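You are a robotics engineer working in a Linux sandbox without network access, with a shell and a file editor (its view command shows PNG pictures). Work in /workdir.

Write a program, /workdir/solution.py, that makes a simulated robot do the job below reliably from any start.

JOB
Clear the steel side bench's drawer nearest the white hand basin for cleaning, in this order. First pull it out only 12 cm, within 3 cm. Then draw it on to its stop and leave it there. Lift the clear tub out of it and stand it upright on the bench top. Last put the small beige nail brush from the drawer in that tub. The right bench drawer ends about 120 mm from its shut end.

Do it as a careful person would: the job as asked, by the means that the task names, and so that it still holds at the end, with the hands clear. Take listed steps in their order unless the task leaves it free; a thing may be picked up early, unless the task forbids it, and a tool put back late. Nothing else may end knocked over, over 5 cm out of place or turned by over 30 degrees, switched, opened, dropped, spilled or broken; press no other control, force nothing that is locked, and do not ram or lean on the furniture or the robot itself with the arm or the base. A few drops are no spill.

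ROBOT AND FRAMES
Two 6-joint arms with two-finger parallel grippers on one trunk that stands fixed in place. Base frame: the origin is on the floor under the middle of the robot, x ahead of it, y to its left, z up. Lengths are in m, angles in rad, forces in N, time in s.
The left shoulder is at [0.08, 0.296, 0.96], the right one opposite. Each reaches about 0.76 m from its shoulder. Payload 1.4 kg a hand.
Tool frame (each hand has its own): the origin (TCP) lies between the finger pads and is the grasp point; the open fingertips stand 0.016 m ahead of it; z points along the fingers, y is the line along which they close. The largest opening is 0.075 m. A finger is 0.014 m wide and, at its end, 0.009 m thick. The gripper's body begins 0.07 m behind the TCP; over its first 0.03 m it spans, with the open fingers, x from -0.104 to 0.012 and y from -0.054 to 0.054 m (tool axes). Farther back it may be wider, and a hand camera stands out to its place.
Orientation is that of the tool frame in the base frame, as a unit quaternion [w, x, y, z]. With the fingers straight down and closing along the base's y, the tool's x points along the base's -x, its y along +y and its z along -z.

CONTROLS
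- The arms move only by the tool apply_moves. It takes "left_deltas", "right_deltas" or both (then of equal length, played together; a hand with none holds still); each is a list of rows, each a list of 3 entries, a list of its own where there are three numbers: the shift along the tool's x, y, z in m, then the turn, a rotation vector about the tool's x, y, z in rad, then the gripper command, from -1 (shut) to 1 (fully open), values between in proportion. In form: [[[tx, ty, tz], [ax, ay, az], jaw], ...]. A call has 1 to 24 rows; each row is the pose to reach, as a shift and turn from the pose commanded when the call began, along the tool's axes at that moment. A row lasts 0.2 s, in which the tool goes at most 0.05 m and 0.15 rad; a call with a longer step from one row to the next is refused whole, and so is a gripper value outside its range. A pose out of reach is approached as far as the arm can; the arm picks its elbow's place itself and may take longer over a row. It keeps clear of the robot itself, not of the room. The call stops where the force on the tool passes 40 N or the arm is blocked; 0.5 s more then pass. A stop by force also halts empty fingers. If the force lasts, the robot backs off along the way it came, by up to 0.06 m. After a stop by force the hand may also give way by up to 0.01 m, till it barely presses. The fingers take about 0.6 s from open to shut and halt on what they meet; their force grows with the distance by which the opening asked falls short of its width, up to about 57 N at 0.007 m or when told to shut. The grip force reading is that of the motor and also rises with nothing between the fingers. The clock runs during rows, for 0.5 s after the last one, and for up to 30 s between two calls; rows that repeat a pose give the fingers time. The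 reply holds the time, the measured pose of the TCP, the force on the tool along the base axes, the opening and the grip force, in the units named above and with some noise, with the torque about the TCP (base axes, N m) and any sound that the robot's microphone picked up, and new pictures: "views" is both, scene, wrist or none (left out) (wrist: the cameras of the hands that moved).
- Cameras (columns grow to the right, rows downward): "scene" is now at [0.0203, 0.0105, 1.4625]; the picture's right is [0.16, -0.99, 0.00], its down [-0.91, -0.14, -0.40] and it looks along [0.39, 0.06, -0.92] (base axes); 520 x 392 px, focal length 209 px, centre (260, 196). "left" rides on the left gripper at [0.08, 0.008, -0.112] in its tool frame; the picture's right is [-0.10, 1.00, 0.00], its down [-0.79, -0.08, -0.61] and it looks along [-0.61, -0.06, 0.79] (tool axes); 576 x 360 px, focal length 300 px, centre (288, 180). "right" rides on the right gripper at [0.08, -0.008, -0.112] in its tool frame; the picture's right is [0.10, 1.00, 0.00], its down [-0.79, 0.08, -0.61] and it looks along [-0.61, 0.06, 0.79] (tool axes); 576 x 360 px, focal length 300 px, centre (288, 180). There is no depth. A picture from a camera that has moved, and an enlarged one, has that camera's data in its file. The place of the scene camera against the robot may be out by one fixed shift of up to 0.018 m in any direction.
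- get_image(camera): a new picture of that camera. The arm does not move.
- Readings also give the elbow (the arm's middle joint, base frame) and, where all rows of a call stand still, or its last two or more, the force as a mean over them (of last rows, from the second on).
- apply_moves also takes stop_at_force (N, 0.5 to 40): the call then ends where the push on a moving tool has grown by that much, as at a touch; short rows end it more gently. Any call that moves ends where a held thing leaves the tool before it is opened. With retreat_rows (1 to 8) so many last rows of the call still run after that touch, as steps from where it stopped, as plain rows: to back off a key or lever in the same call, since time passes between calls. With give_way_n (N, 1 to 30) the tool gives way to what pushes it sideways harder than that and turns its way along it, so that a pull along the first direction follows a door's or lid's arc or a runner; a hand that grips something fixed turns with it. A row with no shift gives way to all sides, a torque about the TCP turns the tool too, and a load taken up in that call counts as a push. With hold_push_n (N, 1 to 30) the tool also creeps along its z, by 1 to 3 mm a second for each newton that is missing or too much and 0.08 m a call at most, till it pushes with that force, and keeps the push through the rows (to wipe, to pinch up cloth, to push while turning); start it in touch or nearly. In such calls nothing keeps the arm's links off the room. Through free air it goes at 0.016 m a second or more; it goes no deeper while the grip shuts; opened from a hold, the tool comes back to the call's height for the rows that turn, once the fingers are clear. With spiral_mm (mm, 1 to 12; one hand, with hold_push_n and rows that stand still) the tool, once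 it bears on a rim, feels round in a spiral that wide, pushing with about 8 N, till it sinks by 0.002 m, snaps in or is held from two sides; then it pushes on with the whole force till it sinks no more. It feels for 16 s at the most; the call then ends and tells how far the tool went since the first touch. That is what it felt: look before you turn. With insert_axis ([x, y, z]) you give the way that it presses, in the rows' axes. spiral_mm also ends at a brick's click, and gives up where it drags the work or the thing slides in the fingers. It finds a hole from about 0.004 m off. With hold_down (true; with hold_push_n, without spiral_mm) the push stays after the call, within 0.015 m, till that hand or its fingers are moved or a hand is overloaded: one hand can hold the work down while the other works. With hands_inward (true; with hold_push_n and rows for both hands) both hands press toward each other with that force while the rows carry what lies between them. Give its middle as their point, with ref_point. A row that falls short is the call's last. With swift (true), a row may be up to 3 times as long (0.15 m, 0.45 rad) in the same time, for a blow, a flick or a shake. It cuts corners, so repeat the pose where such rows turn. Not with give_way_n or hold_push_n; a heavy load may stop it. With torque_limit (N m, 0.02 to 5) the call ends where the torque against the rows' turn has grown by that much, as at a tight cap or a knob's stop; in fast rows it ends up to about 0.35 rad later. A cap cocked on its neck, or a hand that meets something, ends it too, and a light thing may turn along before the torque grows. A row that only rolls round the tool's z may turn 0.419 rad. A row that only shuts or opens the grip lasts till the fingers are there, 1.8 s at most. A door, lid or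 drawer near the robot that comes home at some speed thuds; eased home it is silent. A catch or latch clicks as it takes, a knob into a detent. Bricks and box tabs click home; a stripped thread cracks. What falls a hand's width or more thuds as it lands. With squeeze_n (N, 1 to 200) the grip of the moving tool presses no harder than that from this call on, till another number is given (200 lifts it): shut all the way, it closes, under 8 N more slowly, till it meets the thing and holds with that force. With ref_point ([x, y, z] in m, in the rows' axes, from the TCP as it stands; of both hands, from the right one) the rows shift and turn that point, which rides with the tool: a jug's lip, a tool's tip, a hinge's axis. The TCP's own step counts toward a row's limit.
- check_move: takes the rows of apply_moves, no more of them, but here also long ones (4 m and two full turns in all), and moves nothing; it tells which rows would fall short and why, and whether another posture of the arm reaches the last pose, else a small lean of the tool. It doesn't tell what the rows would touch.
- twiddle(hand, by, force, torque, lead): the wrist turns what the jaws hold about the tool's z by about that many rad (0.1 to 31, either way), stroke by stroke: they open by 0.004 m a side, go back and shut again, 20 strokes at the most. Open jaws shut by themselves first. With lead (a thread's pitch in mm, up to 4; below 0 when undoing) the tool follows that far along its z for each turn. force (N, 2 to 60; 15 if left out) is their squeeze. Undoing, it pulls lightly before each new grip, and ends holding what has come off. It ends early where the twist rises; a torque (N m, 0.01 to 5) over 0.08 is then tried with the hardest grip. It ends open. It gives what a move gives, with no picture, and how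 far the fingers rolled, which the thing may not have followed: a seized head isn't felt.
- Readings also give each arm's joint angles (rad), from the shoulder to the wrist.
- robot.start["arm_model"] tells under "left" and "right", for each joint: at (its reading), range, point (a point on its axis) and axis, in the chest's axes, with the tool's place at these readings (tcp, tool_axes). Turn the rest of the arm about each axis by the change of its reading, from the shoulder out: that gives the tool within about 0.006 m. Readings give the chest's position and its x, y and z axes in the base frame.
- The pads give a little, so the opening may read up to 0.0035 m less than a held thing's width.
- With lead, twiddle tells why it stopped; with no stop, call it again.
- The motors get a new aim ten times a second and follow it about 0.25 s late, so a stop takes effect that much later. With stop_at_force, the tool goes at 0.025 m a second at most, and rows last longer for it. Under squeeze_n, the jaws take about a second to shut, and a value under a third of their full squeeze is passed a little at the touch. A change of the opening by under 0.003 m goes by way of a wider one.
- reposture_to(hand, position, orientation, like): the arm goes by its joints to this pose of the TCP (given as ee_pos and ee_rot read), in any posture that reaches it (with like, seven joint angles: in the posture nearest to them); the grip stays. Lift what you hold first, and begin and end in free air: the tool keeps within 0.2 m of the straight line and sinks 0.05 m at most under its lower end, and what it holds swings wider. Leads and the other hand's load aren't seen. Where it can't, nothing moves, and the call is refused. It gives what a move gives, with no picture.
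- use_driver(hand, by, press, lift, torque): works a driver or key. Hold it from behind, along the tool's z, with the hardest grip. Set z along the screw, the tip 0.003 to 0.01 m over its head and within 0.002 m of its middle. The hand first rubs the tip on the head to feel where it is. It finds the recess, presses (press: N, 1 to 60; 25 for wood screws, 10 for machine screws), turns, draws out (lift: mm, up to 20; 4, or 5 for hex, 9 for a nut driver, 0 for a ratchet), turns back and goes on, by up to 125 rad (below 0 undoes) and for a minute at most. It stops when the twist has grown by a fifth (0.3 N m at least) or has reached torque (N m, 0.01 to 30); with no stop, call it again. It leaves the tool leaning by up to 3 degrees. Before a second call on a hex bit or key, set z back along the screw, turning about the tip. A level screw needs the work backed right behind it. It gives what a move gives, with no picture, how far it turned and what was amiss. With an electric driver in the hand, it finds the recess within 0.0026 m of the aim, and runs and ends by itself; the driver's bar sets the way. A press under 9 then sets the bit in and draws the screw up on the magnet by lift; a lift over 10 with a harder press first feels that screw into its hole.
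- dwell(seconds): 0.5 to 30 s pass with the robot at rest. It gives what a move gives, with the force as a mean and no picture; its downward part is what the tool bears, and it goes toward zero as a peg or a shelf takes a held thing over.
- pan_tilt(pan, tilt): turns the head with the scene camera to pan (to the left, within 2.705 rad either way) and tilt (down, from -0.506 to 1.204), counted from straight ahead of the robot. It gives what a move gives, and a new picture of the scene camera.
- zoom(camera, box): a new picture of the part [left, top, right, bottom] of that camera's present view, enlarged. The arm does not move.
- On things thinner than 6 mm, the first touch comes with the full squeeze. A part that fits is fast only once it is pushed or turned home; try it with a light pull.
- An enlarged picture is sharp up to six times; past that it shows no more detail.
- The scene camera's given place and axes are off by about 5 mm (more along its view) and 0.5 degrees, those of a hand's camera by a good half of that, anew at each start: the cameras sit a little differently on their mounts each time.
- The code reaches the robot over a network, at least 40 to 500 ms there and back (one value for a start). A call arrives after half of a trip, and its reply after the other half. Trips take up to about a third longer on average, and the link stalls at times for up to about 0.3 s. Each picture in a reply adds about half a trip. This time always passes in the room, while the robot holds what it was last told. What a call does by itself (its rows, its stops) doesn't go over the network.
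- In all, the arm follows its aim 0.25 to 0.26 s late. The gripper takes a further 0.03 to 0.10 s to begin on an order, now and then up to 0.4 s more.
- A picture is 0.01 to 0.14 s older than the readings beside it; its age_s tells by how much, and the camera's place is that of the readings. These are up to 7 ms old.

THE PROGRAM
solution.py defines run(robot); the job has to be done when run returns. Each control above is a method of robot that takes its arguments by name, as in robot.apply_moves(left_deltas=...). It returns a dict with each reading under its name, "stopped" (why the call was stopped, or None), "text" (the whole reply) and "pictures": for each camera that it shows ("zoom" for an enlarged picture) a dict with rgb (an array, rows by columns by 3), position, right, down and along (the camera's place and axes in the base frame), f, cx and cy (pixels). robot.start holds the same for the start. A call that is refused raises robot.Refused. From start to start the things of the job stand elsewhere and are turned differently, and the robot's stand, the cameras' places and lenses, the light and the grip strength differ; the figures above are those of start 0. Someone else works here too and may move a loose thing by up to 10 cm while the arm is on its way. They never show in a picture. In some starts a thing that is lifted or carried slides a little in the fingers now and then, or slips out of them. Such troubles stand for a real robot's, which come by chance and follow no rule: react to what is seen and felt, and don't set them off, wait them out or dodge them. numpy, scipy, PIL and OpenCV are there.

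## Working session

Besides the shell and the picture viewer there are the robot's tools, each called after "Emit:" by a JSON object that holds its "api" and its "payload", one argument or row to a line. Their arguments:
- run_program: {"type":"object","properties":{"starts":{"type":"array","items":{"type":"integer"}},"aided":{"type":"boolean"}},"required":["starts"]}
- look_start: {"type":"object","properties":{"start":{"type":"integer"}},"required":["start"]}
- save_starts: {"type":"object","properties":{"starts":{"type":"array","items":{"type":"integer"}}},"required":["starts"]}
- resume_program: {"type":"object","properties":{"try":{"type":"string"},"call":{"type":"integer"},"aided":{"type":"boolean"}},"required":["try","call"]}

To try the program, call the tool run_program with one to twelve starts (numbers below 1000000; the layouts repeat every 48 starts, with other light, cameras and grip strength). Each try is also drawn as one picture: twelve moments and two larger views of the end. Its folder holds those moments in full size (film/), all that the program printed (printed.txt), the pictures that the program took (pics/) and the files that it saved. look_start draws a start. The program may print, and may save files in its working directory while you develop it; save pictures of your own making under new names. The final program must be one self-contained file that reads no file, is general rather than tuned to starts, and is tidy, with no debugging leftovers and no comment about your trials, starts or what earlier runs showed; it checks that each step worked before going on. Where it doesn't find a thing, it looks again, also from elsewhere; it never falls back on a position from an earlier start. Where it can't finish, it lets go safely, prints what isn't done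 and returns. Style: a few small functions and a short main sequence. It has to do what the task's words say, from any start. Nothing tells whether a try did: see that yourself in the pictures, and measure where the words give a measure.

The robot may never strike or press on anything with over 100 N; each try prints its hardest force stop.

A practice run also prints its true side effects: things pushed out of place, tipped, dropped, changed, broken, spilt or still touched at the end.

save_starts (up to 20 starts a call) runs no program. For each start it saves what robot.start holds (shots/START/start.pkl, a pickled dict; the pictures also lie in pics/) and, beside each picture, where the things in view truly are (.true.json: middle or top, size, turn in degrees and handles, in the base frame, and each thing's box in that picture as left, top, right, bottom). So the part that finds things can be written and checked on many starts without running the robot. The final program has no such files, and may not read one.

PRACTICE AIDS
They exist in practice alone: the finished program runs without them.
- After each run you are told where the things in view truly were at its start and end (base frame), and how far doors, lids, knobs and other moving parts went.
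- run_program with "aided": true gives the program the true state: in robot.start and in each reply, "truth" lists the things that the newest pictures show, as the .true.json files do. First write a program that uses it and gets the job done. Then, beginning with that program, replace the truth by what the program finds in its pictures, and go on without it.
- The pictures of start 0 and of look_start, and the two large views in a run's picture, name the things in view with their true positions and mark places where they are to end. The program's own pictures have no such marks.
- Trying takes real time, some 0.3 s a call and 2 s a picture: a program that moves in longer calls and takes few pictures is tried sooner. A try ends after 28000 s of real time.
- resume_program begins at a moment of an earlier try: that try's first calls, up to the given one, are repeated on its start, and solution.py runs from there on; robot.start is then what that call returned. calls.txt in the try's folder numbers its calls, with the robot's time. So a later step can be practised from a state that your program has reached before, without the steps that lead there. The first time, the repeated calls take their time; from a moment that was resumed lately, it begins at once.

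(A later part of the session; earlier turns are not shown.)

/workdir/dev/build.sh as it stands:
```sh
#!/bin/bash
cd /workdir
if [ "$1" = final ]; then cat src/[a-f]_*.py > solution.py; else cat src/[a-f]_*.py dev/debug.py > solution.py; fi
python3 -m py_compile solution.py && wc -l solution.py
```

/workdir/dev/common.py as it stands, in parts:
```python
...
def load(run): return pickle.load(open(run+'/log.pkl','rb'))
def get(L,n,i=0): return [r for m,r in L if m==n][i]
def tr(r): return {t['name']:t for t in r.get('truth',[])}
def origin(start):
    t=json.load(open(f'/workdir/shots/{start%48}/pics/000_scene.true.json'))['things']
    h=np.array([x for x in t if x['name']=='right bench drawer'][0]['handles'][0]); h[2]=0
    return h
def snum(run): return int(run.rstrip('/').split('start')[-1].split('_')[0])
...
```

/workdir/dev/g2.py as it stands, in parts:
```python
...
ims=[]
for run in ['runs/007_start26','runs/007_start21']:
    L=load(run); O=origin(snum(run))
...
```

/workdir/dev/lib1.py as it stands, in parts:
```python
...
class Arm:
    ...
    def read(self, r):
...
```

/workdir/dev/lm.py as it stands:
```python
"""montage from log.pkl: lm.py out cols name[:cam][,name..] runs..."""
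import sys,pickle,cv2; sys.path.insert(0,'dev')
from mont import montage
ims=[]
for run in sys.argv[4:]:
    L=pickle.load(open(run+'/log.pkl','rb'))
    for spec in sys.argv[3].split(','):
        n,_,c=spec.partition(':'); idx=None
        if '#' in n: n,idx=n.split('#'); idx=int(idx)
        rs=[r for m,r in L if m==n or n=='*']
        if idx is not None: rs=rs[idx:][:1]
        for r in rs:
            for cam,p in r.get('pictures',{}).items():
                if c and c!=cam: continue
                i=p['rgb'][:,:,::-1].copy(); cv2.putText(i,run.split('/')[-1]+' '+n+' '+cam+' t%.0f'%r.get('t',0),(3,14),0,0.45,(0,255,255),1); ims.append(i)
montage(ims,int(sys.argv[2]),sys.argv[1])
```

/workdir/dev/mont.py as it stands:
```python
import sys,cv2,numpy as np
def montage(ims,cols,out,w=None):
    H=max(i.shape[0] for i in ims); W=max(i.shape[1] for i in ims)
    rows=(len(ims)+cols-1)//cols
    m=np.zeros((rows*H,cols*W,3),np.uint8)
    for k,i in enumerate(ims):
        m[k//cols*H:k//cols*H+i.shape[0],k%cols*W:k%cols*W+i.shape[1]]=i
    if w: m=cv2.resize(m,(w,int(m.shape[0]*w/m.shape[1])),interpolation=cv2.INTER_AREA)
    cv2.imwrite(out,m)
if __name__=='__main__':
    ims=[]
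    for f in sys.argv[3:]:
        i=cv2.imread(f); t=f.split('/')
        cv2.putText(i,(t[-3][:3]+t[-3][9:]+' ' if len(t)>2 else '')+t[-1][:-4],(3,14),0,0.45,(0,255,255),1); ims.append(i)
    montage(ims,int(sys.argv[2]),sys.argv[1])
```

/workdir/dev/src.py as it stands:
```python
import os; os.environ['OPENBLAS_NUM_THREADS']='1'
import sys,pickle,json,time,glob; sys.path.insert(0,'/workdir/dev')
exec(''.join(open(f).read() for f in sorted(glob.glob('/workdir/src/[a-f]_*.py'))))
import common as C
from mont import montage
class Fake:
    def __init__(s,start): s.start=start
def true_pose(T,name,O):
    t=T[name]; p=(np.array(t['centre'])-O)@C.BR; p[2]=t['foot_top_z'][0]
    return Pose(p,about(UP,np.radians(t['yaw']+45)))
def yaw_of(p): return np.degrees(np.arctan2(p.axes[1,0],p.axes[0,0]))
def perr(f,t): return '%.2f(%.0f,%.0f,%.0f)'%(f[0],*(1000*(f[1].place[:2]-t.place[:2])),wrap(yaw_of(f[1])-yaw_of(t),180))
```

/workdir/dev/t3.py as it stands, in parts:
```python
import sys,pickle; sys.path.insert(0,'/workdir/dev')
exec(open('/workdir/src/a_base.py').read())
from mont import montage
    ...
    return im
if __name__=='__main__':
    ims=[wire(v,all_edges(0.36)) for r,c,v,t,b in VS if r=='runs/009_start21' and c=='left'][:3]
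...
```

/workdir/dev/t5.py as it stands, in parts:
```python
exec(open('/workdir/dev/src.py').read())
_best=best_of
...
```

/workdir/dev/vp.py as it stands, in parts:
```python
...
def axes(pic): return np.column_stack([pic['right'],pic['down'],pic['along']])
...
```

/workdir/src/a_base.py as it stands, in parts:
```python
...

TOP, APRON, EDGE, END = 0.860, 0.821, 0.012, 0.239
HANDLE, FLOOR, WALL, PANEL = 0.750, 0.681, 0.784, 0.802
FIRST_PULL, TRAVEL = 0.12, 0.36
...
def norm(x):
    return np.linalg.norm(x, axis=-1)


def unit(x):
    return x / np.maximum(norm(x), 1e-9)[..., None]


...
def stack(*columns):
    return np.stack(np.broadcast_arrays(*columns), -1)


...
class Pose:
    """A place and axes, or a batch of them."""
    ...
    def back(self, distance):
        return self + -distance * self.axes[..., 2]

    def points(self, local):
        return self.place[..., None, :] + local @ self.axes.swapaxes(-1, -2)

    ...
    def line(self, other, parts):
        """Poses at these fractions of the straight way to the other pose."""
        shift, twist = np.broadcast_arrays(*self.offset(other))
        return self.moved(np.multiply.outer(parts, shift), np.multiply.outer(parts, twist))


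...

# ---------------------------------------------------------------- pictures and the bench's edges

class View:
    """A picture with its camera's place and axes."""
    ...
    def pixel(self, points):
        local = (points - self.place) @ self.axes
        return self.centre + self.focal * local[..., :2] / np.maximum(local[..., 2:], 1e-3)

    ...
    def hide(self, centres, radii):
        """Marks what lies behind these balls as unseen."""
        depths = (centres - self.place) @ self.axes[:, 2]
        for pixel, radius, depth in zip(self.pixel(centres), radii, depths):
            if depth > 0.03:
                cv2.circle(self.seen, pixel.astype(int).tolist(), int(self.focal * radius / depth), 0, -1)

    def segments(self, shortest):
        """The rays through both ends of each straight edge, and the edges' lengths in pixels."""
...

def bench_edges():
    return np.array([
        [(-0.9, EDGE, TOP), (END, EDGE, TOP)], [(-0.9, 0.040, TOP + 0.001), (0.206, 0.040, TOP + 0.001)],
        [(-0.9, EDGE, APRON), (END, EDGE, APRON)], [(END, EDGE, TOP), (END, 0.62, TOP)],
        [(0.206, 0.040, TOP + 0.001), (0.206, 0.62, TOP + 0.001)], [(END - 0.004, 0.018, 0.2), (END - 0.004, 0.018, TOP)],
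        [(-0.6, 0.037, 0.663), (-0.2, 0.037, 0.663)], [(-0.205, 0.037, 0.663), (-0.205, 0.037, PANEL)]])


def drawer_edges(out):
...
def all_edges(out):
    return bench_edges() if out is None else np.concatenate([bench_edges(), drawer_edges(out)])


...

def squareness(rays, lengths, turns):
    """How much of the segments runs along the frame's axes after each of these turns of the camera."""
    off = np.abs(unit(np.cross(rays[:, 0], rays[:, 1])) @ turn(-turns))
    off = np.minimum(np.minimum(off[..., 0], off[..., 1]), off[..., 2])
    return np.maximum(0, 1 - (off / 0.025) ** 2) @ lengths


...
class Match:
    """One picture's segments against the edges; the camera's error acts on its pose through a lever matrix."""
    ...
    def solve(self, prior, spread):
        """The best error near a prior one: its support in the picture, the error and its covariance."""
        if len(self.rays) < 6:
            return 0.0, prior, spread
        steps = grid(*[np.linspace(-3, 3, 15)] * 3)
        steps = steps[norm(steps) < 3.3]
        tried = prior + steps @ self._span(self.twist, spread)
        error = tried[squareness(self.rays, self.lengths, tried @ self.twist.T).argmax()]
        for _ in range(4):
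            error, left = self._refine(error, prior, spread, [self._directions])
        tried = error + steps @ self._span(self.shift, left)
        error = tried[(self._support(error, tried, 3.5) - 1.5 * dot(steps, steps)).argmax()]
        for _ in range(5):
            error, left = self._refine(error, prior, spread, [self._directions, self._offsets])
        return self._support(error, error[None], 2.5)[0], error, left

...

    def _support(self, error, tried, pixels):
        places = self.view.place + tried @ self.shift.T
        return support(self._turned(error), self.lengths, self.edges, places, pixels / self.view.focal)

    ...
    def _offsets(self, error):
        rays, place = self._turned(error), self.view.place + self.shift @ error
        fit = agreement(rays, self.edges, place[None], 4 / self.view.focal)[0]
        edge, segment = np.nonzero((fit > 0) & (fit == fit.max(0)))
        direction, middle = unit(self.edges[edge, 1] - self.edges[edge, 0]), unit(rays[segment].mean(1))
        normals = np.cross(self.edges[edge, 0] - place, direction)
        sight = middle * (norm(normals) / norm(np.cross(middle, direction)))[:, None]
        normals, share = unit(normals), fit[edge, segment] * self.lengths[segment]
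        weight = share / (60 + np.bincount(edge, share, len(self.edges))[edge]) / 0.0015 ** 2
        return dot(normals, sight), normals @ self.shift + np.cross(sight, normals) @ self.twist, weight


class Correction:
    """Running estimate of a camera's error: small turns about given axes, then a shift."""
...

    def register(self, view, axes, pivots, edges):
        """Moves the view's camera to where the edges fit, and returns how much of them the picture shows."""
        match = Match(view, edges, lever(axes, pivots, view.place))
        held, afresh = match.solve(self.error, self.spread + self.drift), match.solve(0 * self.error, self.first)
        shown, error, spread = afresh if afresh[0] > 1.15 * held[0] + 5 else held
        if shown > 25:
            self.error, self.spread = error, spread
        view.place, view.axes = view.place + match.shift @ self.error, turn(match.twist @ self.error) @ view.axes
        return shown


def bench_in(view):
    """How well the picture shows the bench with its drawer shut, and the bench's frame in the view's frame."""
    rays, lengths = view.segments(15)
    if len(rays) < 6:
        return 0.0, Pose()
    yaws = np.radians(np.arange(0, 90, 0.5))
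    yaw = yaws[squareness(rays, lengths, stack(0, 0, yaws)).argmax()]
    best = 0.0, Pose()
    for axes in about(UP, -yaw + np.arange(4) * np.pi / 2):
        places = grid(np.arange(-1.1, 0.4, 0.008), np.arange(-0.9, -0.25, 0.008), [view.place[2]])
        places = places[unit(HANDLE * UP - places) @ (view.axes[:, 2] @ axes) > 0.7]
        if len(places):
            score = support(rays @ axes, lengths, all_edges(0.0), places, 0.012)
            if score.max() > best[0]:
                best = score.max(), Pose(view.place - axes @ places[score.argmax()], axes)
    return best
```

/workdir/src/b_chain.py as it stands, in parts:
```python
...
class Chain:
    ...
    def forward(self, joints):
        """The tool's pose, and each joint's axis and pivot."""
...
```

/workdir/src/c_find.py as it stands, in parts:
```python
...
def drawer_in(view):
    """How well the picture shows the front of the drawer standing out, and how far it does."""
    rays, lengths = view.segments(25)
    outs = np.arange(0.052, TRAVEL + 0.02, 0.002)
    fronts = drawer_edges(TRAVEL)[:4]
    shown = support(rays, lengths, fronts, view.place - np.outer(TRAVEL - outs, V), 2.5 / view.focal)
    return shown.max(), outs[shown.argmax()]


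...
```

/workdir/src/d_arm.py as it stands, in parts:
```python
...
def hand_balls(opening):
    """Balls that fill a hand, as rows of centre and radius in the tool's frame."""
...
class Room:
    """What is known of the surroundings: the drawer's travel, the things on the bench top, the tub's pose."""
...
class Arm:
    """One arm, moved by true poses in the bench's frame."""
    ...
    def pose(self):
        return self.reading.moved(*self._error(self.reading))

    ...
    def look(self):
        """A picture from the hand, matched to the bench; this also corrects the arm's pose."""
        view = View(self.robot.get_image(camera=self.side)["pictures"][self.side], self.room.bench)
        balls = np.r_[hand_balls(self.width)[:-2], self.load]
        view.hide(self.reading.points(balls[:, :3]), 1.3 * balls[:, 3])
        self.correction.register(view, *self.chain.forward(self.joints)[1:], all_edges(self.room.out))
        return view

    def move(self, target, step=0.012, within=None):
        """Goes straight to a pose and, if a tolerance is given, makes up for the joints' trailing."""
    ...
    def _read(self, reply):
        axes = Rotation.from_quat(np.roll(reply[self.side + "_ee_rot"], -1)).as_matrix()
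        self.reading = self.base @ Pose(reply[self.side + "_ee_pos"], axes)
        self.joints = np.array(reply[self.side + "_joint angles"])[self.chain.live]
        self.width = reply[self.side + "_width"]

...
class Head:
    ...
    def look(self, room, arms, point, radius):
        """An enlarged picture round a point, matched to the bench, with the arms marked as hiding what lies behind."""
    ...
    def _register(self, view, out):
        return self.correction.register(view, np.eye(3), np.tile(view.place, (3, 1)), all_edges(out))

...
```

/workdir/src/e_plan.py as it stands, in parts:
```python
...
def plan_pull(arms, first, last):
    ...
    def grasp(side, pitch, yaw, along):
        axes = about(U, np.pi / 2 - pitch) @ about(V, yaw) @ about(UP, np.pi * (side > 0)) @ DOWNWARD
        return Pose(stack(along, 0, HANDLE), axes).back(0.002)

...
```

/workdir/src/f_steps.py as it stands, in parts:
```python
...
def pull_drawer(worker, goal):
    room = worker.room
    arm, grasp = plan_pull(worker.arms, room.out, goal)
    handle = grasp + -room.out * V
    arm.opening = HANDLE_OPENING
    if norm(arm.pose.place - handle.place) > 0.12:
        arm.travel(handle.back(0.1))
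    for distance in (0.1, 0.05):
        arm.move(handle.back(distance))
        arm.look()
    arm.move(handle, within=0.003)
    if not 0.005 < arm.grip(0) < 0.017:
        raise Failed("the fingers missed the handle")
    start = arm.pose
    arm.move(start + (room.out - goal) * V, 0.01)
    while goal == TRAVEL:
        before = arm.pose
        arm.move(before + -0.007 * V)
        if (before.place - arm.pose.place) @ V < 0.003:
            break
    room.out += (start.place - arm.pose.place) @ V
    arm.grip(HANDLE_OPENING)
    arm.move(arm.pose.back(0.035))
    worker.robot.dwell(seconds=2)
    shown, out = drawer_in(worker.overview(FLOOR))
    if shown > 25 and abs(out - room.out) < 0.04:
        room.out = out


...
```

Emit:
{"api": "run_program", "payload": {
  "starts": [14],
  "aided": true
}}

```text
start 14: the program ran to its end; ended at 26 s after 10 calls; force stops 0; side effects: bench drawer right is still touched; picture: runs/010_start14/film.png
truly, at the start (base frame, m): right bench drawer middle [0.752, 0.178, 0.714], slid to 0.0 (shut 0.0, open 0.36); steel pan middle [0.461, 0.457, 0.91], turned -45.0 degrees; middle bench drawer middle [0.465, 0.465, 0.714], slid to 0.0 (shut 0.0, open 0.36)
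truly, at the end (base frame, m): right bench drawer middle [0.752, 0.178, 0.714], slid to -0.0 (shut 0.0, open 0.36); side bench top [0.509, 0.58, 0.86], turned -135.0 degrees; steel pan middle [0.461, 0.457, 0.91], turned -45.0 degrees; flour scoop middle [0.289, 0.626, 0.887], turned -43.0 degrees; middle bench drawer middle [0.465, 0.465, 0.714], slid to 0.0 (shut 0.0, open 0.36)
truly, parts that move: right bench drawer slides from 0 (shut) to 360 (open) mm: 0 at the start, 0 to 0 on the way, -0 at the end; middle bench drawer slides from 0 (shut) to 360 (open) mm: 0 at the start, 0 to 0 on the way, 0 at the end
failed at 26: the hand met something on its way
Not done: the hand met something on its way
```

```bash
cd /workdir; cat runs/010_start14/detail.txt; python3 dev/lm.py view/a.png 3 '*' runs/010_start14
```

```text
    3   reg 91 [ 0.1  0.1 -0. ] [ 5. -1. -1.]
    3   bench err [-2. -0.  0.] -0.0 base [-0.406 -0.451]
    3   search ['rest', 'travel'] 1.4 [ 0.69 -0.63 -0.51  0.06 -0.23 -0.19] 0.5s
   15 #4 rest.travel l rows 23 f [2 1 3] w 0.0749 g 0  at [-0.479  0.113  1.087] lag [-3  2 -1]
   15   search ['pull_drawer', 'plan_pull', 'best_of'] 0.7 [-0.26  0.43 -0.44 -0.  ] 0.3s
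   15   search ['pull_drawer', 'plan_pull', 'best_of'] 0.0 [-0.38  0.43 -0.    0.  ] 0.3s
   15   search ['pull_drawer', 'travel'] 0.1 [-0.01 -0.07  0.06  0.06 -0.01  0.  ] 0.5s
   20 #5 pull_drawer.travel r rows 15 f [1 0 3] w 0.0451 g 0  at [ 0.005 -0.092  0.799] lag [-5 -1 -7]
   21 #6 pull_drawer.move r rows 1 f [0 0 3] w 0.0451 g 0  at [-0.    -0.094  0.789] lag [-4  0 -4]
   21   reg 61 [-0.3 -1.6 -0.1  6.4  1.7 -5. ] [11.  0. 30.]
   23 #8 pull_drawer.move r rows 6 f [-1 -5  4] w 0.0451 g 0  at [-0.004 -0.048  0.772] lag [-1  0 -4]
   23   reg 54 [ 0.4  0.8  0.7  3.3  2.  -4.7] [-19.   6.  -1.]
   26 #10 pull_drawer.move r rows 6 f [ -7 -33  13] w 0.0443 g 0  at [-0.035 -0.04   0.73 ] lag [33 38 19]
   26 FAILED the hand met something on its way
```

View /workdir/view/a.png

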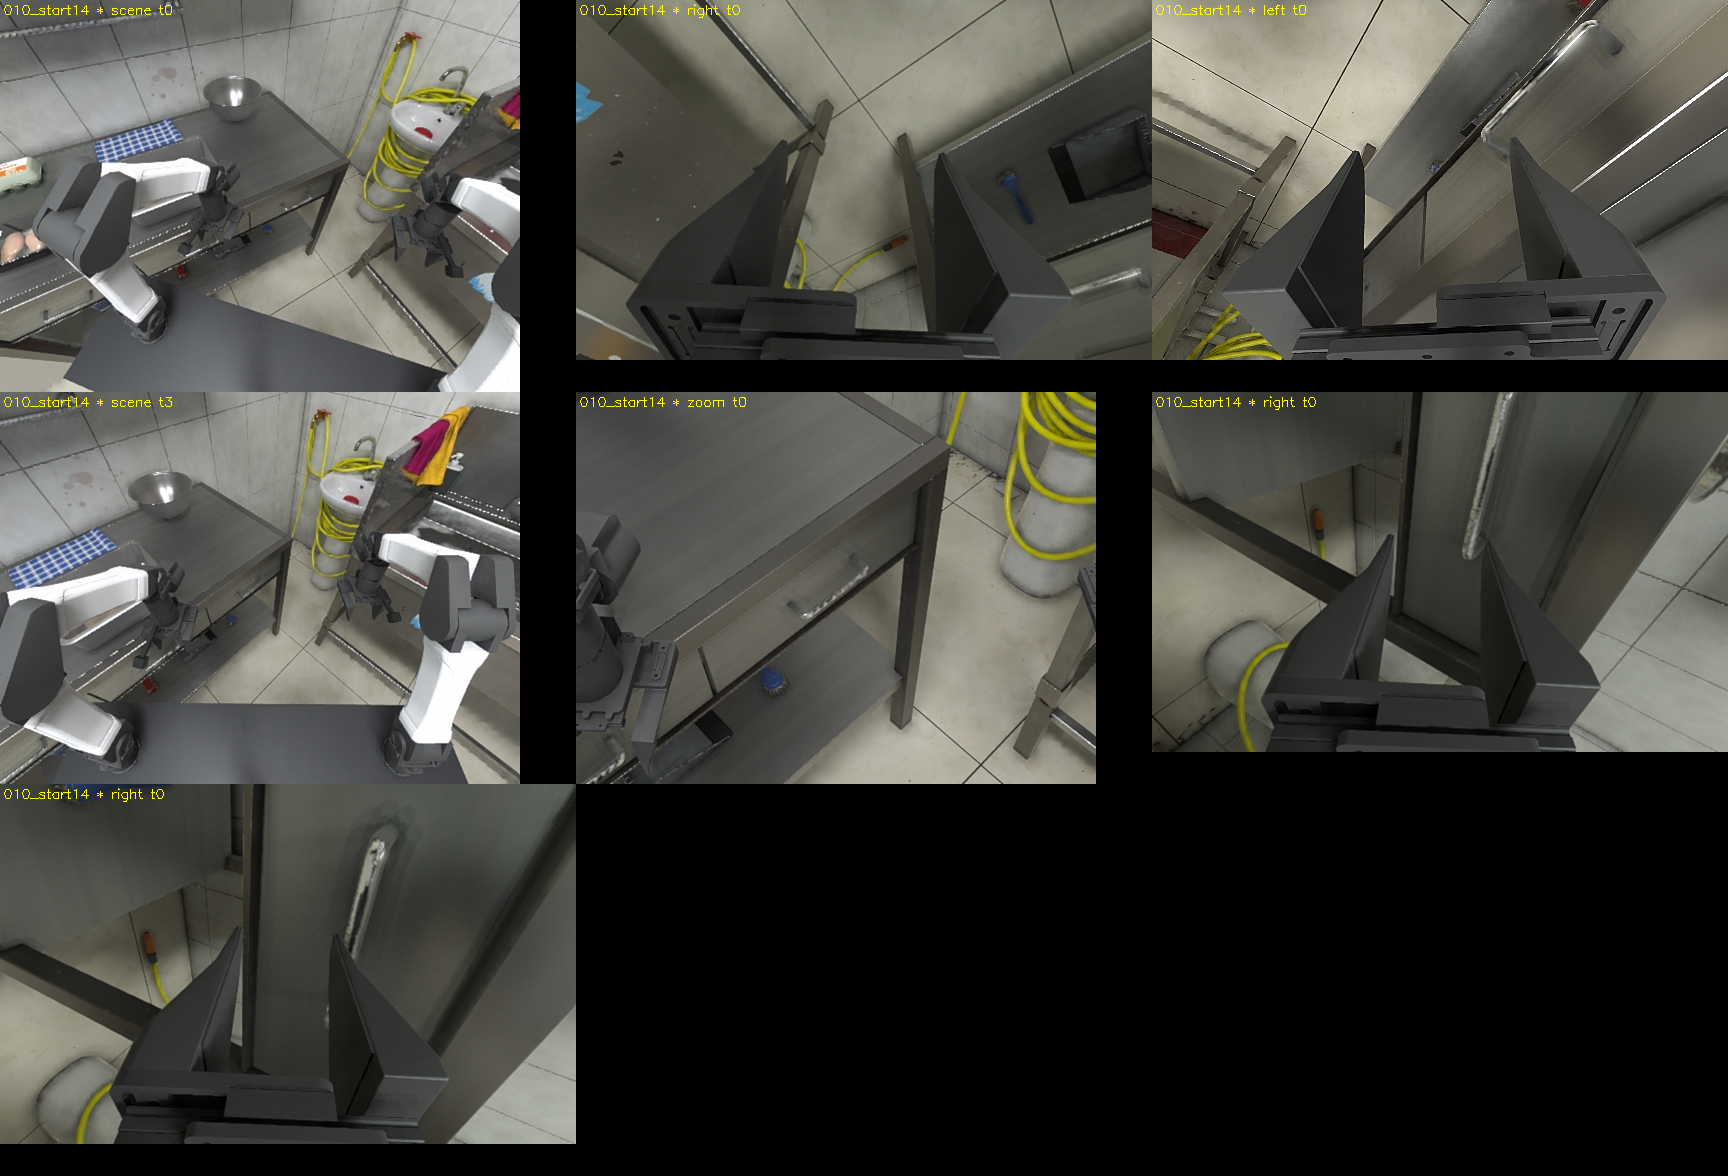

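```bash
cd /workdir; cat > dev/wv.py <<'E'
"""wv.py cols scale run:idx,idx ... ; overlay of matched edges on logged views; no idx lists them"""
exec(open('/workdir/dev/src.py').read())
def logged(r):
    v=View(list(r['pictures'].values())[0]); v.place,v.axes,v.seen=r['view']; return v
def out_at(L,i):
    o=0
    for n,r in L[:i+1]:
        t=C.tr(r).get('right bench drawer')
        if t: o=t['now']
    return o
def draw(v,edges,segs=True):
    im=v.rgb[:,:,::-1].copy(); im=(255*(im/255.)**0.8).astype(np.uint8); im[v.seen==0]//=2
    if segs:
        rays,_=v.segments(25)
        for a,b in v.pixel(v.place+rays): cv2.line(im,a.astype(int).tolist(),b.astype(int).tolist(),(255,128,0),1)
    for a,b in edges:
        P=a+np.linspace(0,1,300)[:,None]*(b-a); P=P[(P-v.place)@v.axes[:,2]>0.02]
        for p in v.pixel(P):
            if np.abs(p).max()<2000: cv2.circle(im,np.rint(p).astype(int).tolist(),1,(0,0,255),-1)
    return im
if __name__=='__main__':
    ims=[]
    for spec in sys.argv[3:]:
        run,_,idx=spec.partition(':'); L=C.load('runs/'+run)
        if not idx: print(run,[(i,n.split('.')[0][:10],list(r['pictures'])[0][0]) for i,(n,r) in enumerate(L) if 'view' in r]); continue
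        for i in map(int,idx.split(',')):
            im=draw(logged(L[i][1]),all_edges(out_at(L,i))); cv2.putText(im,'%s #%d'%(run,i),(3,14),0,0.5,(0,255,255),1)
            ims.append(cv2.resize(im,None,fx=float(sys.argv[2]),fy=float(sys.argv[2]),interpolation=cv2.INTER_AREA))
    if ims: montage(ims,int(sys.argv[1]),'view/a.png')
E
python3 dev/wv.py 2 1 010_start14:7,9
```

```text
(no output)
```

View /workdir/view/a.png

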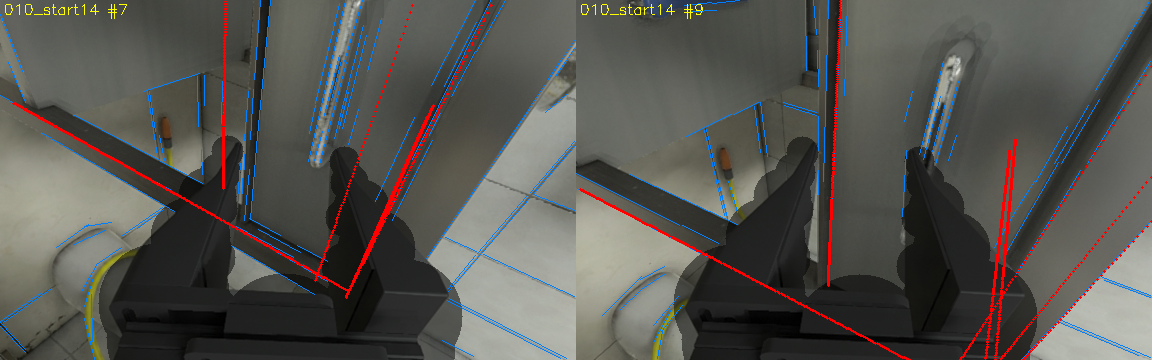

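```bash
cd /workdir; cat > dev/t6.py <<'E'
exec(open('/workdir/dev/wv.py').read().split("if __name__")[0])
def front(v,vv,ur=(-0.25,0.3),zr=(0.6,0.9),S=1500):
    a,b=np.meshgrid(np.arange(*ur,1/S),np.arange(zr[1],zr[0],-1/S))
    px=v.pixel(stack(a,vv,b)).astype(np.float32)
    im=cv2.remap(v.rgb[:,:,::-1],px,None,cv2.INTER_CUBIC); im=(255*(im/255.)**0.6).astype(np.uint8)
    for x in np.arange(-0.24,0.3,0.02):
        for y in np.arange(0.62,0.9,0.02): cv2.circle(im,(int(round((x-ur[0])*S)),int(round((zr[1]-y)*S))),1,(0,0,255),-1)
    for x in np.arange(-0.24,0.3,0.04): cv2.putText(im,'%d'%round(x*100),(int((x-ur[0])*S)-8,12),0,0.4,(0,255,255))
    for y in np.arange(0.62,0.9,0.02): cv2.putText(im,'%d'%round(y*100),(2,int((zr[1]-y)*S)+4),0,0.4,(0,255,255))
    return im
ims=[]
L=C.load('runs/010_start14'); ims.append(front(logged(L[9][1]),0.037))
ims.append(front(logged([r for n,r in L if 'view' in r][0]),0.037))
for run in ('007_start2','007_start19'):
    L=C.load('runs/'+run); bench=Pose(C.origin(C.snum(run)),C.BR); arm=Arm(Fake(L[0][1]),'right',Room(bench))
    r=C.get(L,'pre'); arm._read(r); v=View(r['pictures']['right'],bench)
    print(arm.correction.register(v,*arm.chain.forward(arm.joints)[1:],all_edges(0)),arm.correction.error)
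    ims.append(front(v,0.037))
montage(ims,2,'view/a.png')
E
python3 dev/t6.py
```

```text
55.25537354582991 [ 0.003  0.001 -0.001  0.009  0.021 -0.043 -0.006  0.007 -0.   ]
60.364178308323496 [-0.006  0.002  0.     0.02   0.019  0.002  0.009 -0.003  0.001]
```

View /workdir/view/a.png

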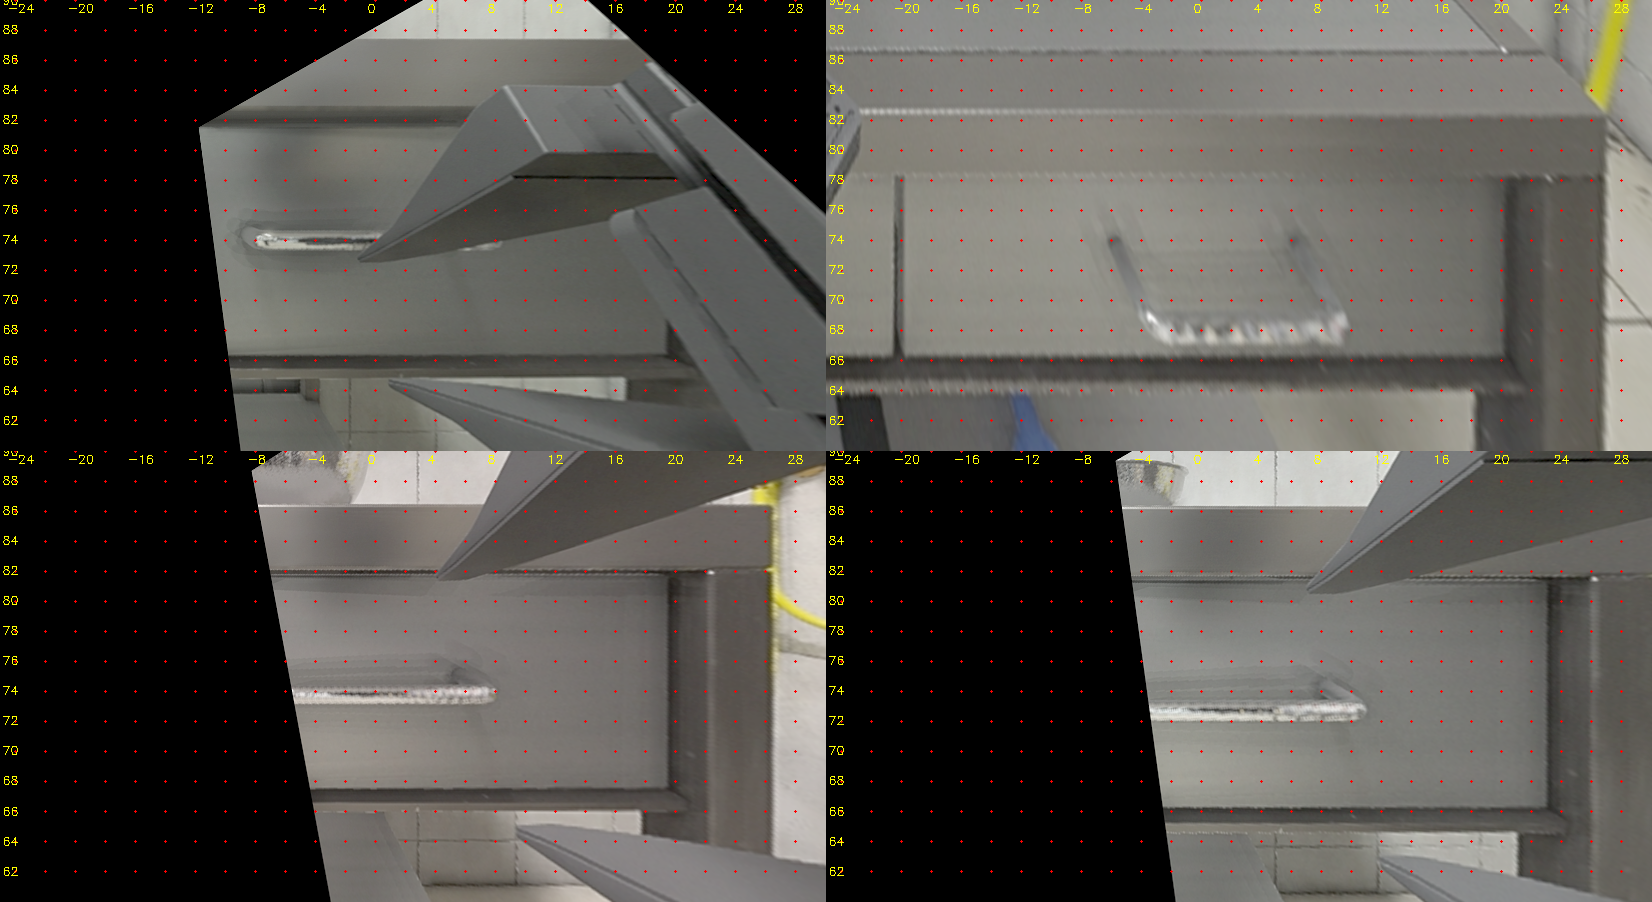

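```bash
cd /workdir; python3 - <<'E'
a=open('src/a_base.py').read()
i=a.index('def bench_edges():'); j=a.index('def squareness')
a=a[:i]+'''def bench_edges(eye):
    """The bench's straight edges that show from a place."""
    edges = [[(-0.9, v, z), (END, v, z)] for v, z in ((EDGE, TOP), (EDGE, APRON), (0.032, 0.652))]
    edges += [[(u, v, 0.25), (u, v, z)] for u, v, z in ((0.236, 0.017, APRON), (0.202, 0.017, APRON), (0.202, 0.053, 0.64))]
    edges += [[(-0.6, 0.037, 0.663), (-0.2, 0.037, 0.663)], [(-0.205, 0.037, 0.663), (-0.205, 0.037, PANEL)]]
    if eye[2] > TOP + 0.04:
        edges += [[(-0.9, 0.040, TOP + 0.001), (0.206, 0.040, TOP + 0.001)], [(END, EDGE, TOP), (END, 0.62, TOP)],
                  [(0.206, 0.040, TOP + 0.001), (0.206, 0.62, TOP + 0.001)]]
    return edges


def front_edges(eye, out):
    """The edges of the drawer's front and handle."""
    face, bar = 0.037 - out, np.array([0, -out, HANDLE])
    edges = [[(-0.2, face, 0.663), (0.2, face, 0.663)]] + [[(u, face, 0.663), (u, face, PANEL)] for u in (-0.198, 0.198)]
    edges += [[(-0.2, v, PANEL), (0.2, v, PANEL)] for v in (face, face + 0.012) if out > 0.05]
    return edges + [[bar + side - 0.055 * U, bar + side + 0.055 * U]
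                    for side in np.outer([-0.005, 0.005], unit(np.cross(U, bar - eye)))]


def all_edges(eye, out):
    walls = ((-0.185, WALL), (0.185, WALL), (0.177, 0.682), (-0.185, 0.674)) if out > 0.05 else ()
    return np.array(bench_edges(eye) + front_edges(eye, out) + [[(u, 0.049 - out, z), (u, 0.08, z)] for u, z in walls])


def agreement(rays, edges, places, angle, metres):
    """How well each segment lies on each edge, seen from each camera place: (places, edges, segments), 0 to 1."""
    first, last = (unit(edges[:, end] - places[:, None]).astype(np.float32) for end in (0, 1))
    rays = rays.astype(np.float32)
    normals, middles = unit(np.cross(first, last)), rays.mean(1).T
    within = (np.cross(normals, first) @ middles > 0) & (np.cross(last, normals) @ middles > 0)
    off = np.maximum(np.abs(normals @ rays[:, 0].T), np.abs(normals @ rays[:, 1].T))
    slack = angle + metres / norm(np.cross(edges[:, 0] - places.mean(0), unit(edges[:, 1] - edges[:, 0])))
    return within * np.maximum(0, 1 - (off / slack[:, None].astype(np.float32)) ** 2)


def support(rays, lengths, edges, places, angle, metres):
    """How much of the edges the picture shows from each camera place."""
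    square = np.abs(unit(np.cross(rays[:, 0], rays[:, 1]))).min(1) < 0.04
    parts = np.array_split(places, 1 + len(places) // 500)
    covered = np.concatenate([agreement(rays[square], edges, part, angle, metres) @ lengths[square] for part in parts])
    return np.sqrt(covered).sum(1)


'''+a[j:]
a=a.replace("self._support(error, tried, 3.5)","self._support(error, tried, 0.0035)").replace("self._support(error, error[None], 2.5)","self._support(error, error[None], 0.0015)")
a=a.replace("def _support(self, error, tried, pixels):","def _support(self, error, tried, metres):").replace("places, pixels / self.view.focal)","places, 2 / self.view.focal, metres)")
a=a.replace("place[None], 4 / self.view.focal)[0]","place[None], 3 / self.view.focal, 0.0025)[0]")
a=a.replace("all_edges(0.0), places, 0.012)","all_edges(places.mean(0), 0.0), places, 0.012, 0.0)")
a=a.replace("def register(self, view, axes, pivots, edges):","def register(self, view, axes, pivots, out):").replace("match = Match(view, edges, lever","match = Match(view, all_edges(view.place, out), lever")
a=a.replace("HANDLE, FLOOR, WALL, PANEL = 0.750,","HANDLE, FLOOR, WALL, PANEL = 0.747,")
open('src/a_base.py','w').write(a)
c=open('src/c_find.py').read()
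c=c.replace("fronts = drawer_edges(TRAVEL)[:4]","fronts = np.array(front_edges(view.place, TRAVEL))").replace("2.5 / view.focal)","2.5 / view.focal, 0.0)")
open('src/c_find.py','w').write(c)
d=open('src/d_arm.py').read()
d=d.replace("all_edges(self.room.out))","self.room.out)").replace("all_edges(out))","out)")
open('src/d_arm.py','w').write(d)
E
sed -i 's/all_edges(out_at(L,i))/all_edges(logged(L[i][1]).place,out_at(L,i))/' dev/wv.py
cat > dev/t7.py <<'E'
exec(open('/workdir/dev/wv.py').read().split("if __name__")[0])
ims=[];VS=[]
for run in sorted(glob.glob('runs/007*')):
    L=C.load(run); bench=Pose(C.origin(C.snum(run)),C.BR); arm=Arm(Fake(L[0][1]),'right',Room(bench)); o=[]
    for n in ('pre','pre2','shut'):
        r=C.get(L,n); arm._read(r); v=View(r['pictures']['right'],bench); b=hand_balls(arm.width)[:-2]; v.hide(arm.reading.points(b[:,:3]),1.3*b[:,3])
        if n!='shut':
            m=arm.correction.register(v,*arm.chain.forward(arm.joints)[1:],0); o.append('%3.0f %s'%(m,np.round(1000*(arm.pose.place-arm.reading.place)))); VS.append((v,0,'hand0'))
            if n=='pre': ims.append(cv2.resize(draw(v,all_edges(v.place,0),False),None,fx=0.7,fy=0.7,interpolation=cv2.INTER_AREA))
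    print(run[9:],*o,'shut at',np.round(1000*arm.pose.place),np.round(np.degrees(arm.correction.error[:6]),1))
    h=Correction([0.6]*3,0.012)
    for n in ('z3','zd'):
        r=C.get(L,n); v=View(r['pictures']['zoom'],bench); out=C.tr(C.get(L,'head2'))['right bench drawer']['now']*(n=='zd')
        h.register(v,np.eye(3),np.tile(v.place,(3,1)),out); VS.append((v,out,n))
montage(ims,4,'view/a.png')
# residual of each edge
for grp in ('hand0','z3','zd'):
    R={}
    for v,out,g in VS:
        if g!=grp: continue
        E=all_edges(v.place,out); rays,ln=v.segments(25); fit=agreement(rays,E,v.place[None],3/v.focal,0.004)[0]
        for e,s in zip(*np.nonzero((fit>0)&(fit==fit.max(0)))):
            d=unit(E[e,1]-E[e,0]); n=np.cross(E[e,0]-v.place,d); m=unit(rays[s].mean(0)); sight=m*norm(n)/norm(np.cross(m,d))
            R.setdefault((tuple(np.round(E[e,0]+[0,out*(E[e,0,1]<0),0],2)),int(abs(d).argmax())),[]).append((*(1000*unit(n)*(unit(n)@sight)),ln[s]))
    print(grp)
    for k,x in R.items():
        x=np.array(x); mu=np.average(x[:,:3],0,x[:,3]); print('  ',np.array(k[0]),k[1],np.round(mu,1),'sd %.1f'%np.sqrt(np.average(norm(x[:,:3]-mu)**2,weights=x[:,3])),int(x[:,3].sum()/12))
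E
python3 dev/t7.py
```

```text
start14 117 [-12.  -5. -23.] 113 [-11.  -3. -25.] shut at [ -9.   1. 743.] [ 0.2  0.6  0.6  3.7  1.9 -4.9]
start19 115 [-12.  -5.  -4.] 102 [-15.  -4.  -5.] shut at [-13.  -7. 752.] [0.2 0.1 0.5 0.6 1.3 0.2]
start2 119 [-17.  -8.  -7.]  91 [-18.  -7.  -7.] shut at [-16.  -9. 750.] [ 0.3  0.2  0.6 -0.3  1.2 -2.5]
start20 120 [ -3. -11. -13.] 121 [ -2. -10. -15.] shut at [  3.  -8. 751.] [-0.1  0.4  0.7  3.8 -0.6  4.7]
start21 104 [-15. -10. -15.] 114 [-12.  -9. -16.] shut at [ -5.  -7. 749.] [0.1 0.3 0.9 4.6 0.7 2.4]
start26 110 [  2.  -6. -20.] 105 [  3.  -4. -22.] shut at [  8.   1. 749.] [-0.1  0.5  0.6  4.7  0.8  4.4]
start3 118 [-14. -15.   3.] 109 [-16. -16.   2.] shut at [-13. -19. 755.] [ 0.2  0.   0.7 -1.3  0.1 -1. ]
start36 108 [-8. -6.  1.] 107 [-10.  -6.   0.] shut at [ -7.  -9. 754.] [ 0.2  0.1  0.3 -1.1  0.5  1.2]
start4 114 [-15. -12.  -4.] 110 [-14. -11.  -6.] shut at [-12. -11. 754.] [ 0.2  0.1  0.7  1.3 -0.1 -0.9]
start42 118 [ -2.  -4. -20.] 109 [ -3.  -1. -22.] shut at [ -1.   1. 745.] [0.1 0.5 0.6 4.  0.1 1.9]
start44 119 [-11.  -7.   1.] 112 [-15.  -6.   0.] shut at [-35. -11. 752.] [ 0.1  0.1  0.6 -0.7  1.   2.4]
start5 111 [-11.  -6. -13.] 102 [-10.  -5. -15.] shut at [ -7.  -4. 749.] [ 0.2  0.2  0.6  3.5  0.5 -1.3]
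hand0
   [-0.9   0.01  0.86] 0 [ 0.  -0.1  0.6] sd 0.9 540
   [-0.9   0.01  0.82] 0 [ 0.  -0.  -2.3] sd 2.4 967
   [-0.9   0.03  0.65] 0 [0.  1.3 1.6] sd 2.5 399
   [0.24 0.02 0.25] 2 [ 1.5 -2.6  0. ] sd 0.5 410
   [0.2  0.02 0.25] 2 [ 0.  -0.1  0. ] sd 1.3 535
   [0.2  0.05 0.25] 2 [-1.5  2.1  0. ] sd 0.6 281
   [-0.2   0.04  0.66] 0 [0.  0.5 0.6] sd 1.9 444
   [0.2  0.04 0.66] 2 [ 1.4 -2.1  0. ] sd 3.3 197
   [-0.06 -0.    0.74] 0 [0.  0.1 0.2] sd 2.6 540
   [-0.06  0.    0.75] 0 [ 0.  -0.3 -0.8] sd 3.1 403
z3
   [-0.9   0.01  0.86] 0 [0.  0.7 0.5] sd 1.5 548
   [-0.9   0.01  0.82] 0 [ 0.  -1.3 -1. ] sd 2.3 137
   [-0.9   0.03  0.65] 0 [0.  0.6 0.3] sd 2.6 514
   [0.24 0.02 0.25] 2 [ 1.5 -2.1  0. ] sd 0.4 251
   [0.2  0.02 0.25] 2 [ 0.2 -0.2  0. ] sd 0.3 239
   [0.2  0.05 0.25] 2 [-0.5  0.6  0. ] sd 0.2 91
   [-0.6   0.04  0.66] 0 [0.  0.7 0.4] sd 1.5 146
   [-0.2   0.04  0.66] 2 [-0.2  0.1  0. ] sd 0.4 94
   [-0.9   0.04  0.86] 0 [0.  0.4 0.3] sd 1.6 484
   [0.24 0.01 0.86] 1 [-1.6  0.  -1.7] sd 0.4 108
   [0.21 0.04 0.86] 1 [0.2 0.  0.2] sd 2.0 187
   [-0.2   0.04  0.66] 0 [0.  1.2 0.7] sd 0.7 196
   [0.2  0.04 0.66] 2 [ 0.1 -0.3  0. ] sd 0.7 47
   [-0.06  0.    0.75] 0 [0.  0.1 0.1] sd 3.2 49
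   [-0.06 -0.    0.74] 0 [ 0.  -1.6 -1. ] sd 1.3 30
zd
   [-0.9   0.01  0.86] 0 [0.  0.8 0.6] sd 1.6 474
   [-0.9   0.01  0.82] 0 [0.  0.2 0.1] sd 1.0 256
   [-0.9   0.03  0.65] 0 [0.  1.3 0.8] sd 2.4 162
   [0.24 0.02 0.25] 2 [ 1.8 -2.4  0. ] sd 1.8 42
   [-0.6   0.04  0.66] 0 [0.  1.4 0.8] sd 1.0 81
   [-0.2   0.04  0.66] 2 [0.1 0.1 0. ] sd 2.1 67
   [-0.9   0.04  0.86] 0 [0.  0.5 0.4] sd 1.6 406
   [-0.2   0.04  0.66] 0 [ 0.  -1.2 -0.3] sd 2.3 139
   [-0.2   0.04  0.8 ] 0 [ 0.  -0.3 -0. ] sd 1.0 329
   [-0.2   0.05  0.8 ] 0 [ 0.  -1.5 -0.3] sd 0.6 284
   [-0.06  0.    0.75] 0 [0.  1.8 0.3] sd 2.3 43
   [-0.18  0.05  0.78] 1 [1.7 0.  0.6] sd 1.9 376
   [0.18 0.05 0.78] 1 [-1.8  0.  -1.5] sd 2.1 227
   [0.18 0.05 0.68] 1 [-0.2  0.  -0.2] sd 4.1 445
   [-0.18  0.05  0.67] 1 [1.5 0.  0.5] sd 2.3 214
   [0.2  0.04 0.66] 2 [ 0.6 -2.   0. ] sd 1.2 22
   [0.21 0.04 0.86] 1 [-0.4  0.  -0.4] sd 1.3 16
   [0.24 0.01 0.86] 1 [-0.9  0.  -1.1] sd 0.0 4
```

View /workdir/view/a.png

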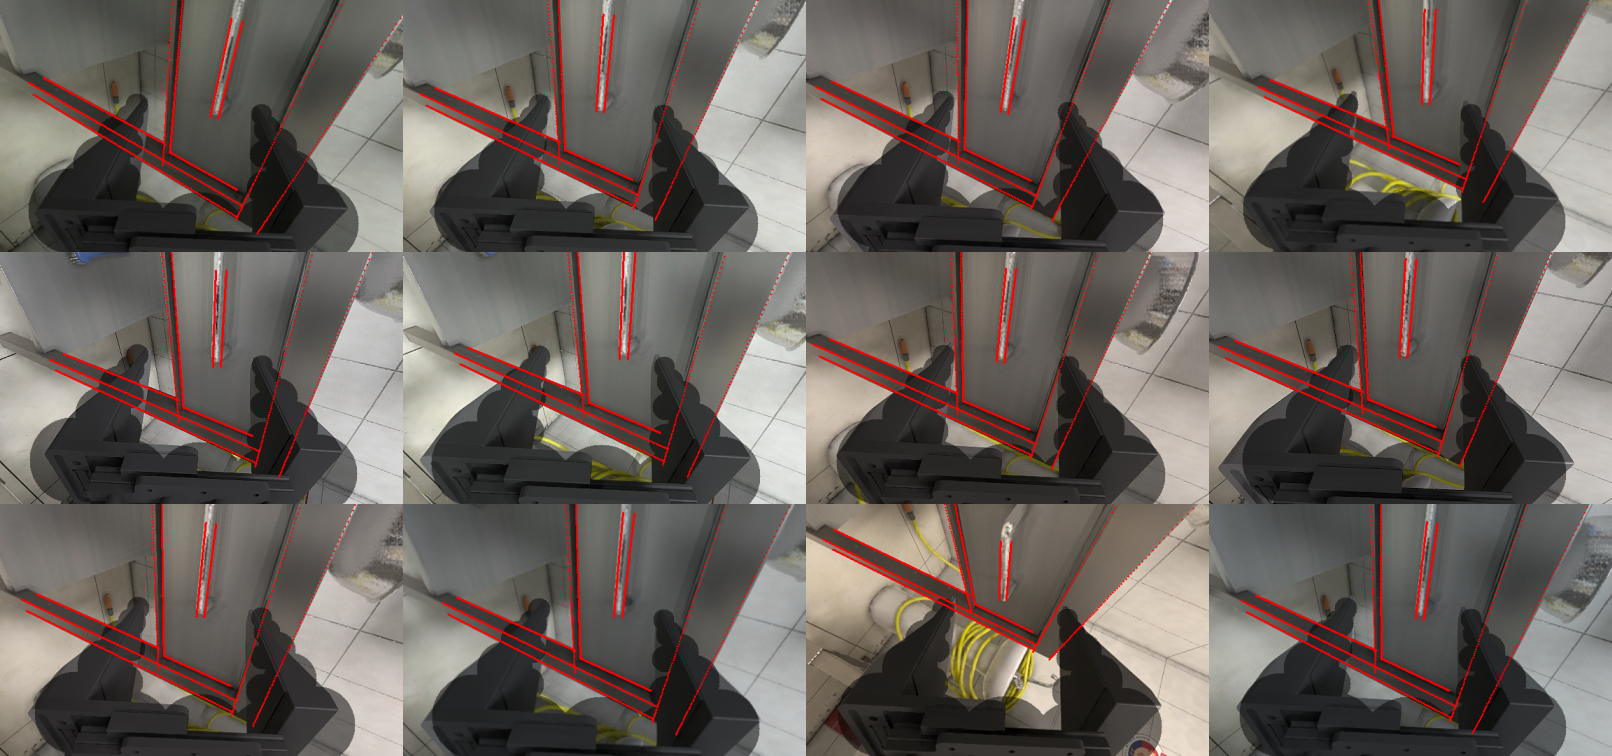

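```bash
cd /workdir; python3 - <<'E'
a=open('src/a_base.py').read()
a=a.replace("((0.236, 0.017, APRON), (0.202, 0.017, APRON), (0.202, 0.053, 0.64))","((END, EDGE, APRON), (0.2, 0.014, APRON), (0.2, 0.054, 0.64))").replace("(0.032, 0.652)","(0.033, 0.653)").replace("(EDGE, APRON), (0.033","(EDGE, APRON), (0.033")
a=a.replace("TOP, APRON, EDGE, END = 0.860, 0.821,","TOP, APRON, EDGE, END = 0.860, 0.820,")
open('src/a_base.py','w').write(a)
f=open('src/f_steps.py').read()
f=f.replace('''    for distance in (0.1, 0.05):
        arm.move(handle.back(distance))
        arm.look()
    arm.move(handle, within=0.003)
''','''    for distance in (0.1, 0.05):
        arm.move(handle.back(distance))
        arm.look()
    arm.move(handle.back(0.04), within=0.003)
    arm.move(handle, within=0.005)
''')
open('src/f_steps.py','w').write(f)
e=open('src/e_plan.py').read()
e=e.replace("axes).back(0.002)","axes).back(-0.003)")
open('src/e_plan.py','w').write(e)
E
dev/build.sh
```

```text
1049 solution.py
```

Emit:
{"api": "run_program", "payload": {
  "starts": [14],
  "aided": true
}}

```text
start 14: the program ran to its end; ended at 29 s after 13 calls; force stops 1, the hardest at 40 N; side effects: bench drawer right is still touched; picture: runs/011_start14/film.png
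truly, at the start (base frame, m): right bench drawer middle [0.752, 0.178, 0.714], slid to 0.0 (shut 0.0, open 0.36); steel pan middle [0.461, 0.457, 0.91], turned -45.0 degrees; middle bench drawer middle [0.465, 0.465, 0.714], slid to 0.0 (shut 0.0, open 0.36)
truly, at the end (base frame, m): right bench drawer middle [0.752, 0.178, 0.714], slid to -0.0 (shut 0.0, open 0.36); side bench top [0.509, 0.58, 0.86], turned -135.0 degrees; steel pan middle [0.461, 0.457, 0.91], turned -45.0 degrees; flour scoop middle [0.289, 0.626, 0.887], turned -43.0 degrees; middle bench drawer middle [0.465, 0.465, 0.714], slid to 0.0 (shut 0.0, open 0.36)
truly, parts that move: right bench drawer slides from 0 (shut) to 360 (open) mm: 0 at the start, 0 to 0 on the way, -0 at the end; middle bench drawer slides from 0 (shut) to 360 (open) mm: 0 at the start, 0 to 0 on the way, 0 at the end
failed at 29: the right arm was stopped (stopped in row 2 (right hand): the force on the tool passed its limit at 40 N (the readings are from after the stop); the commanded pose is now the measured one)
Not done: the right arm was stopped (stopped in row 2 (right hand): the force on the tool passed its limit at 40 N (the readings are from after the stop); the commanded pose is now the measured one)
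```

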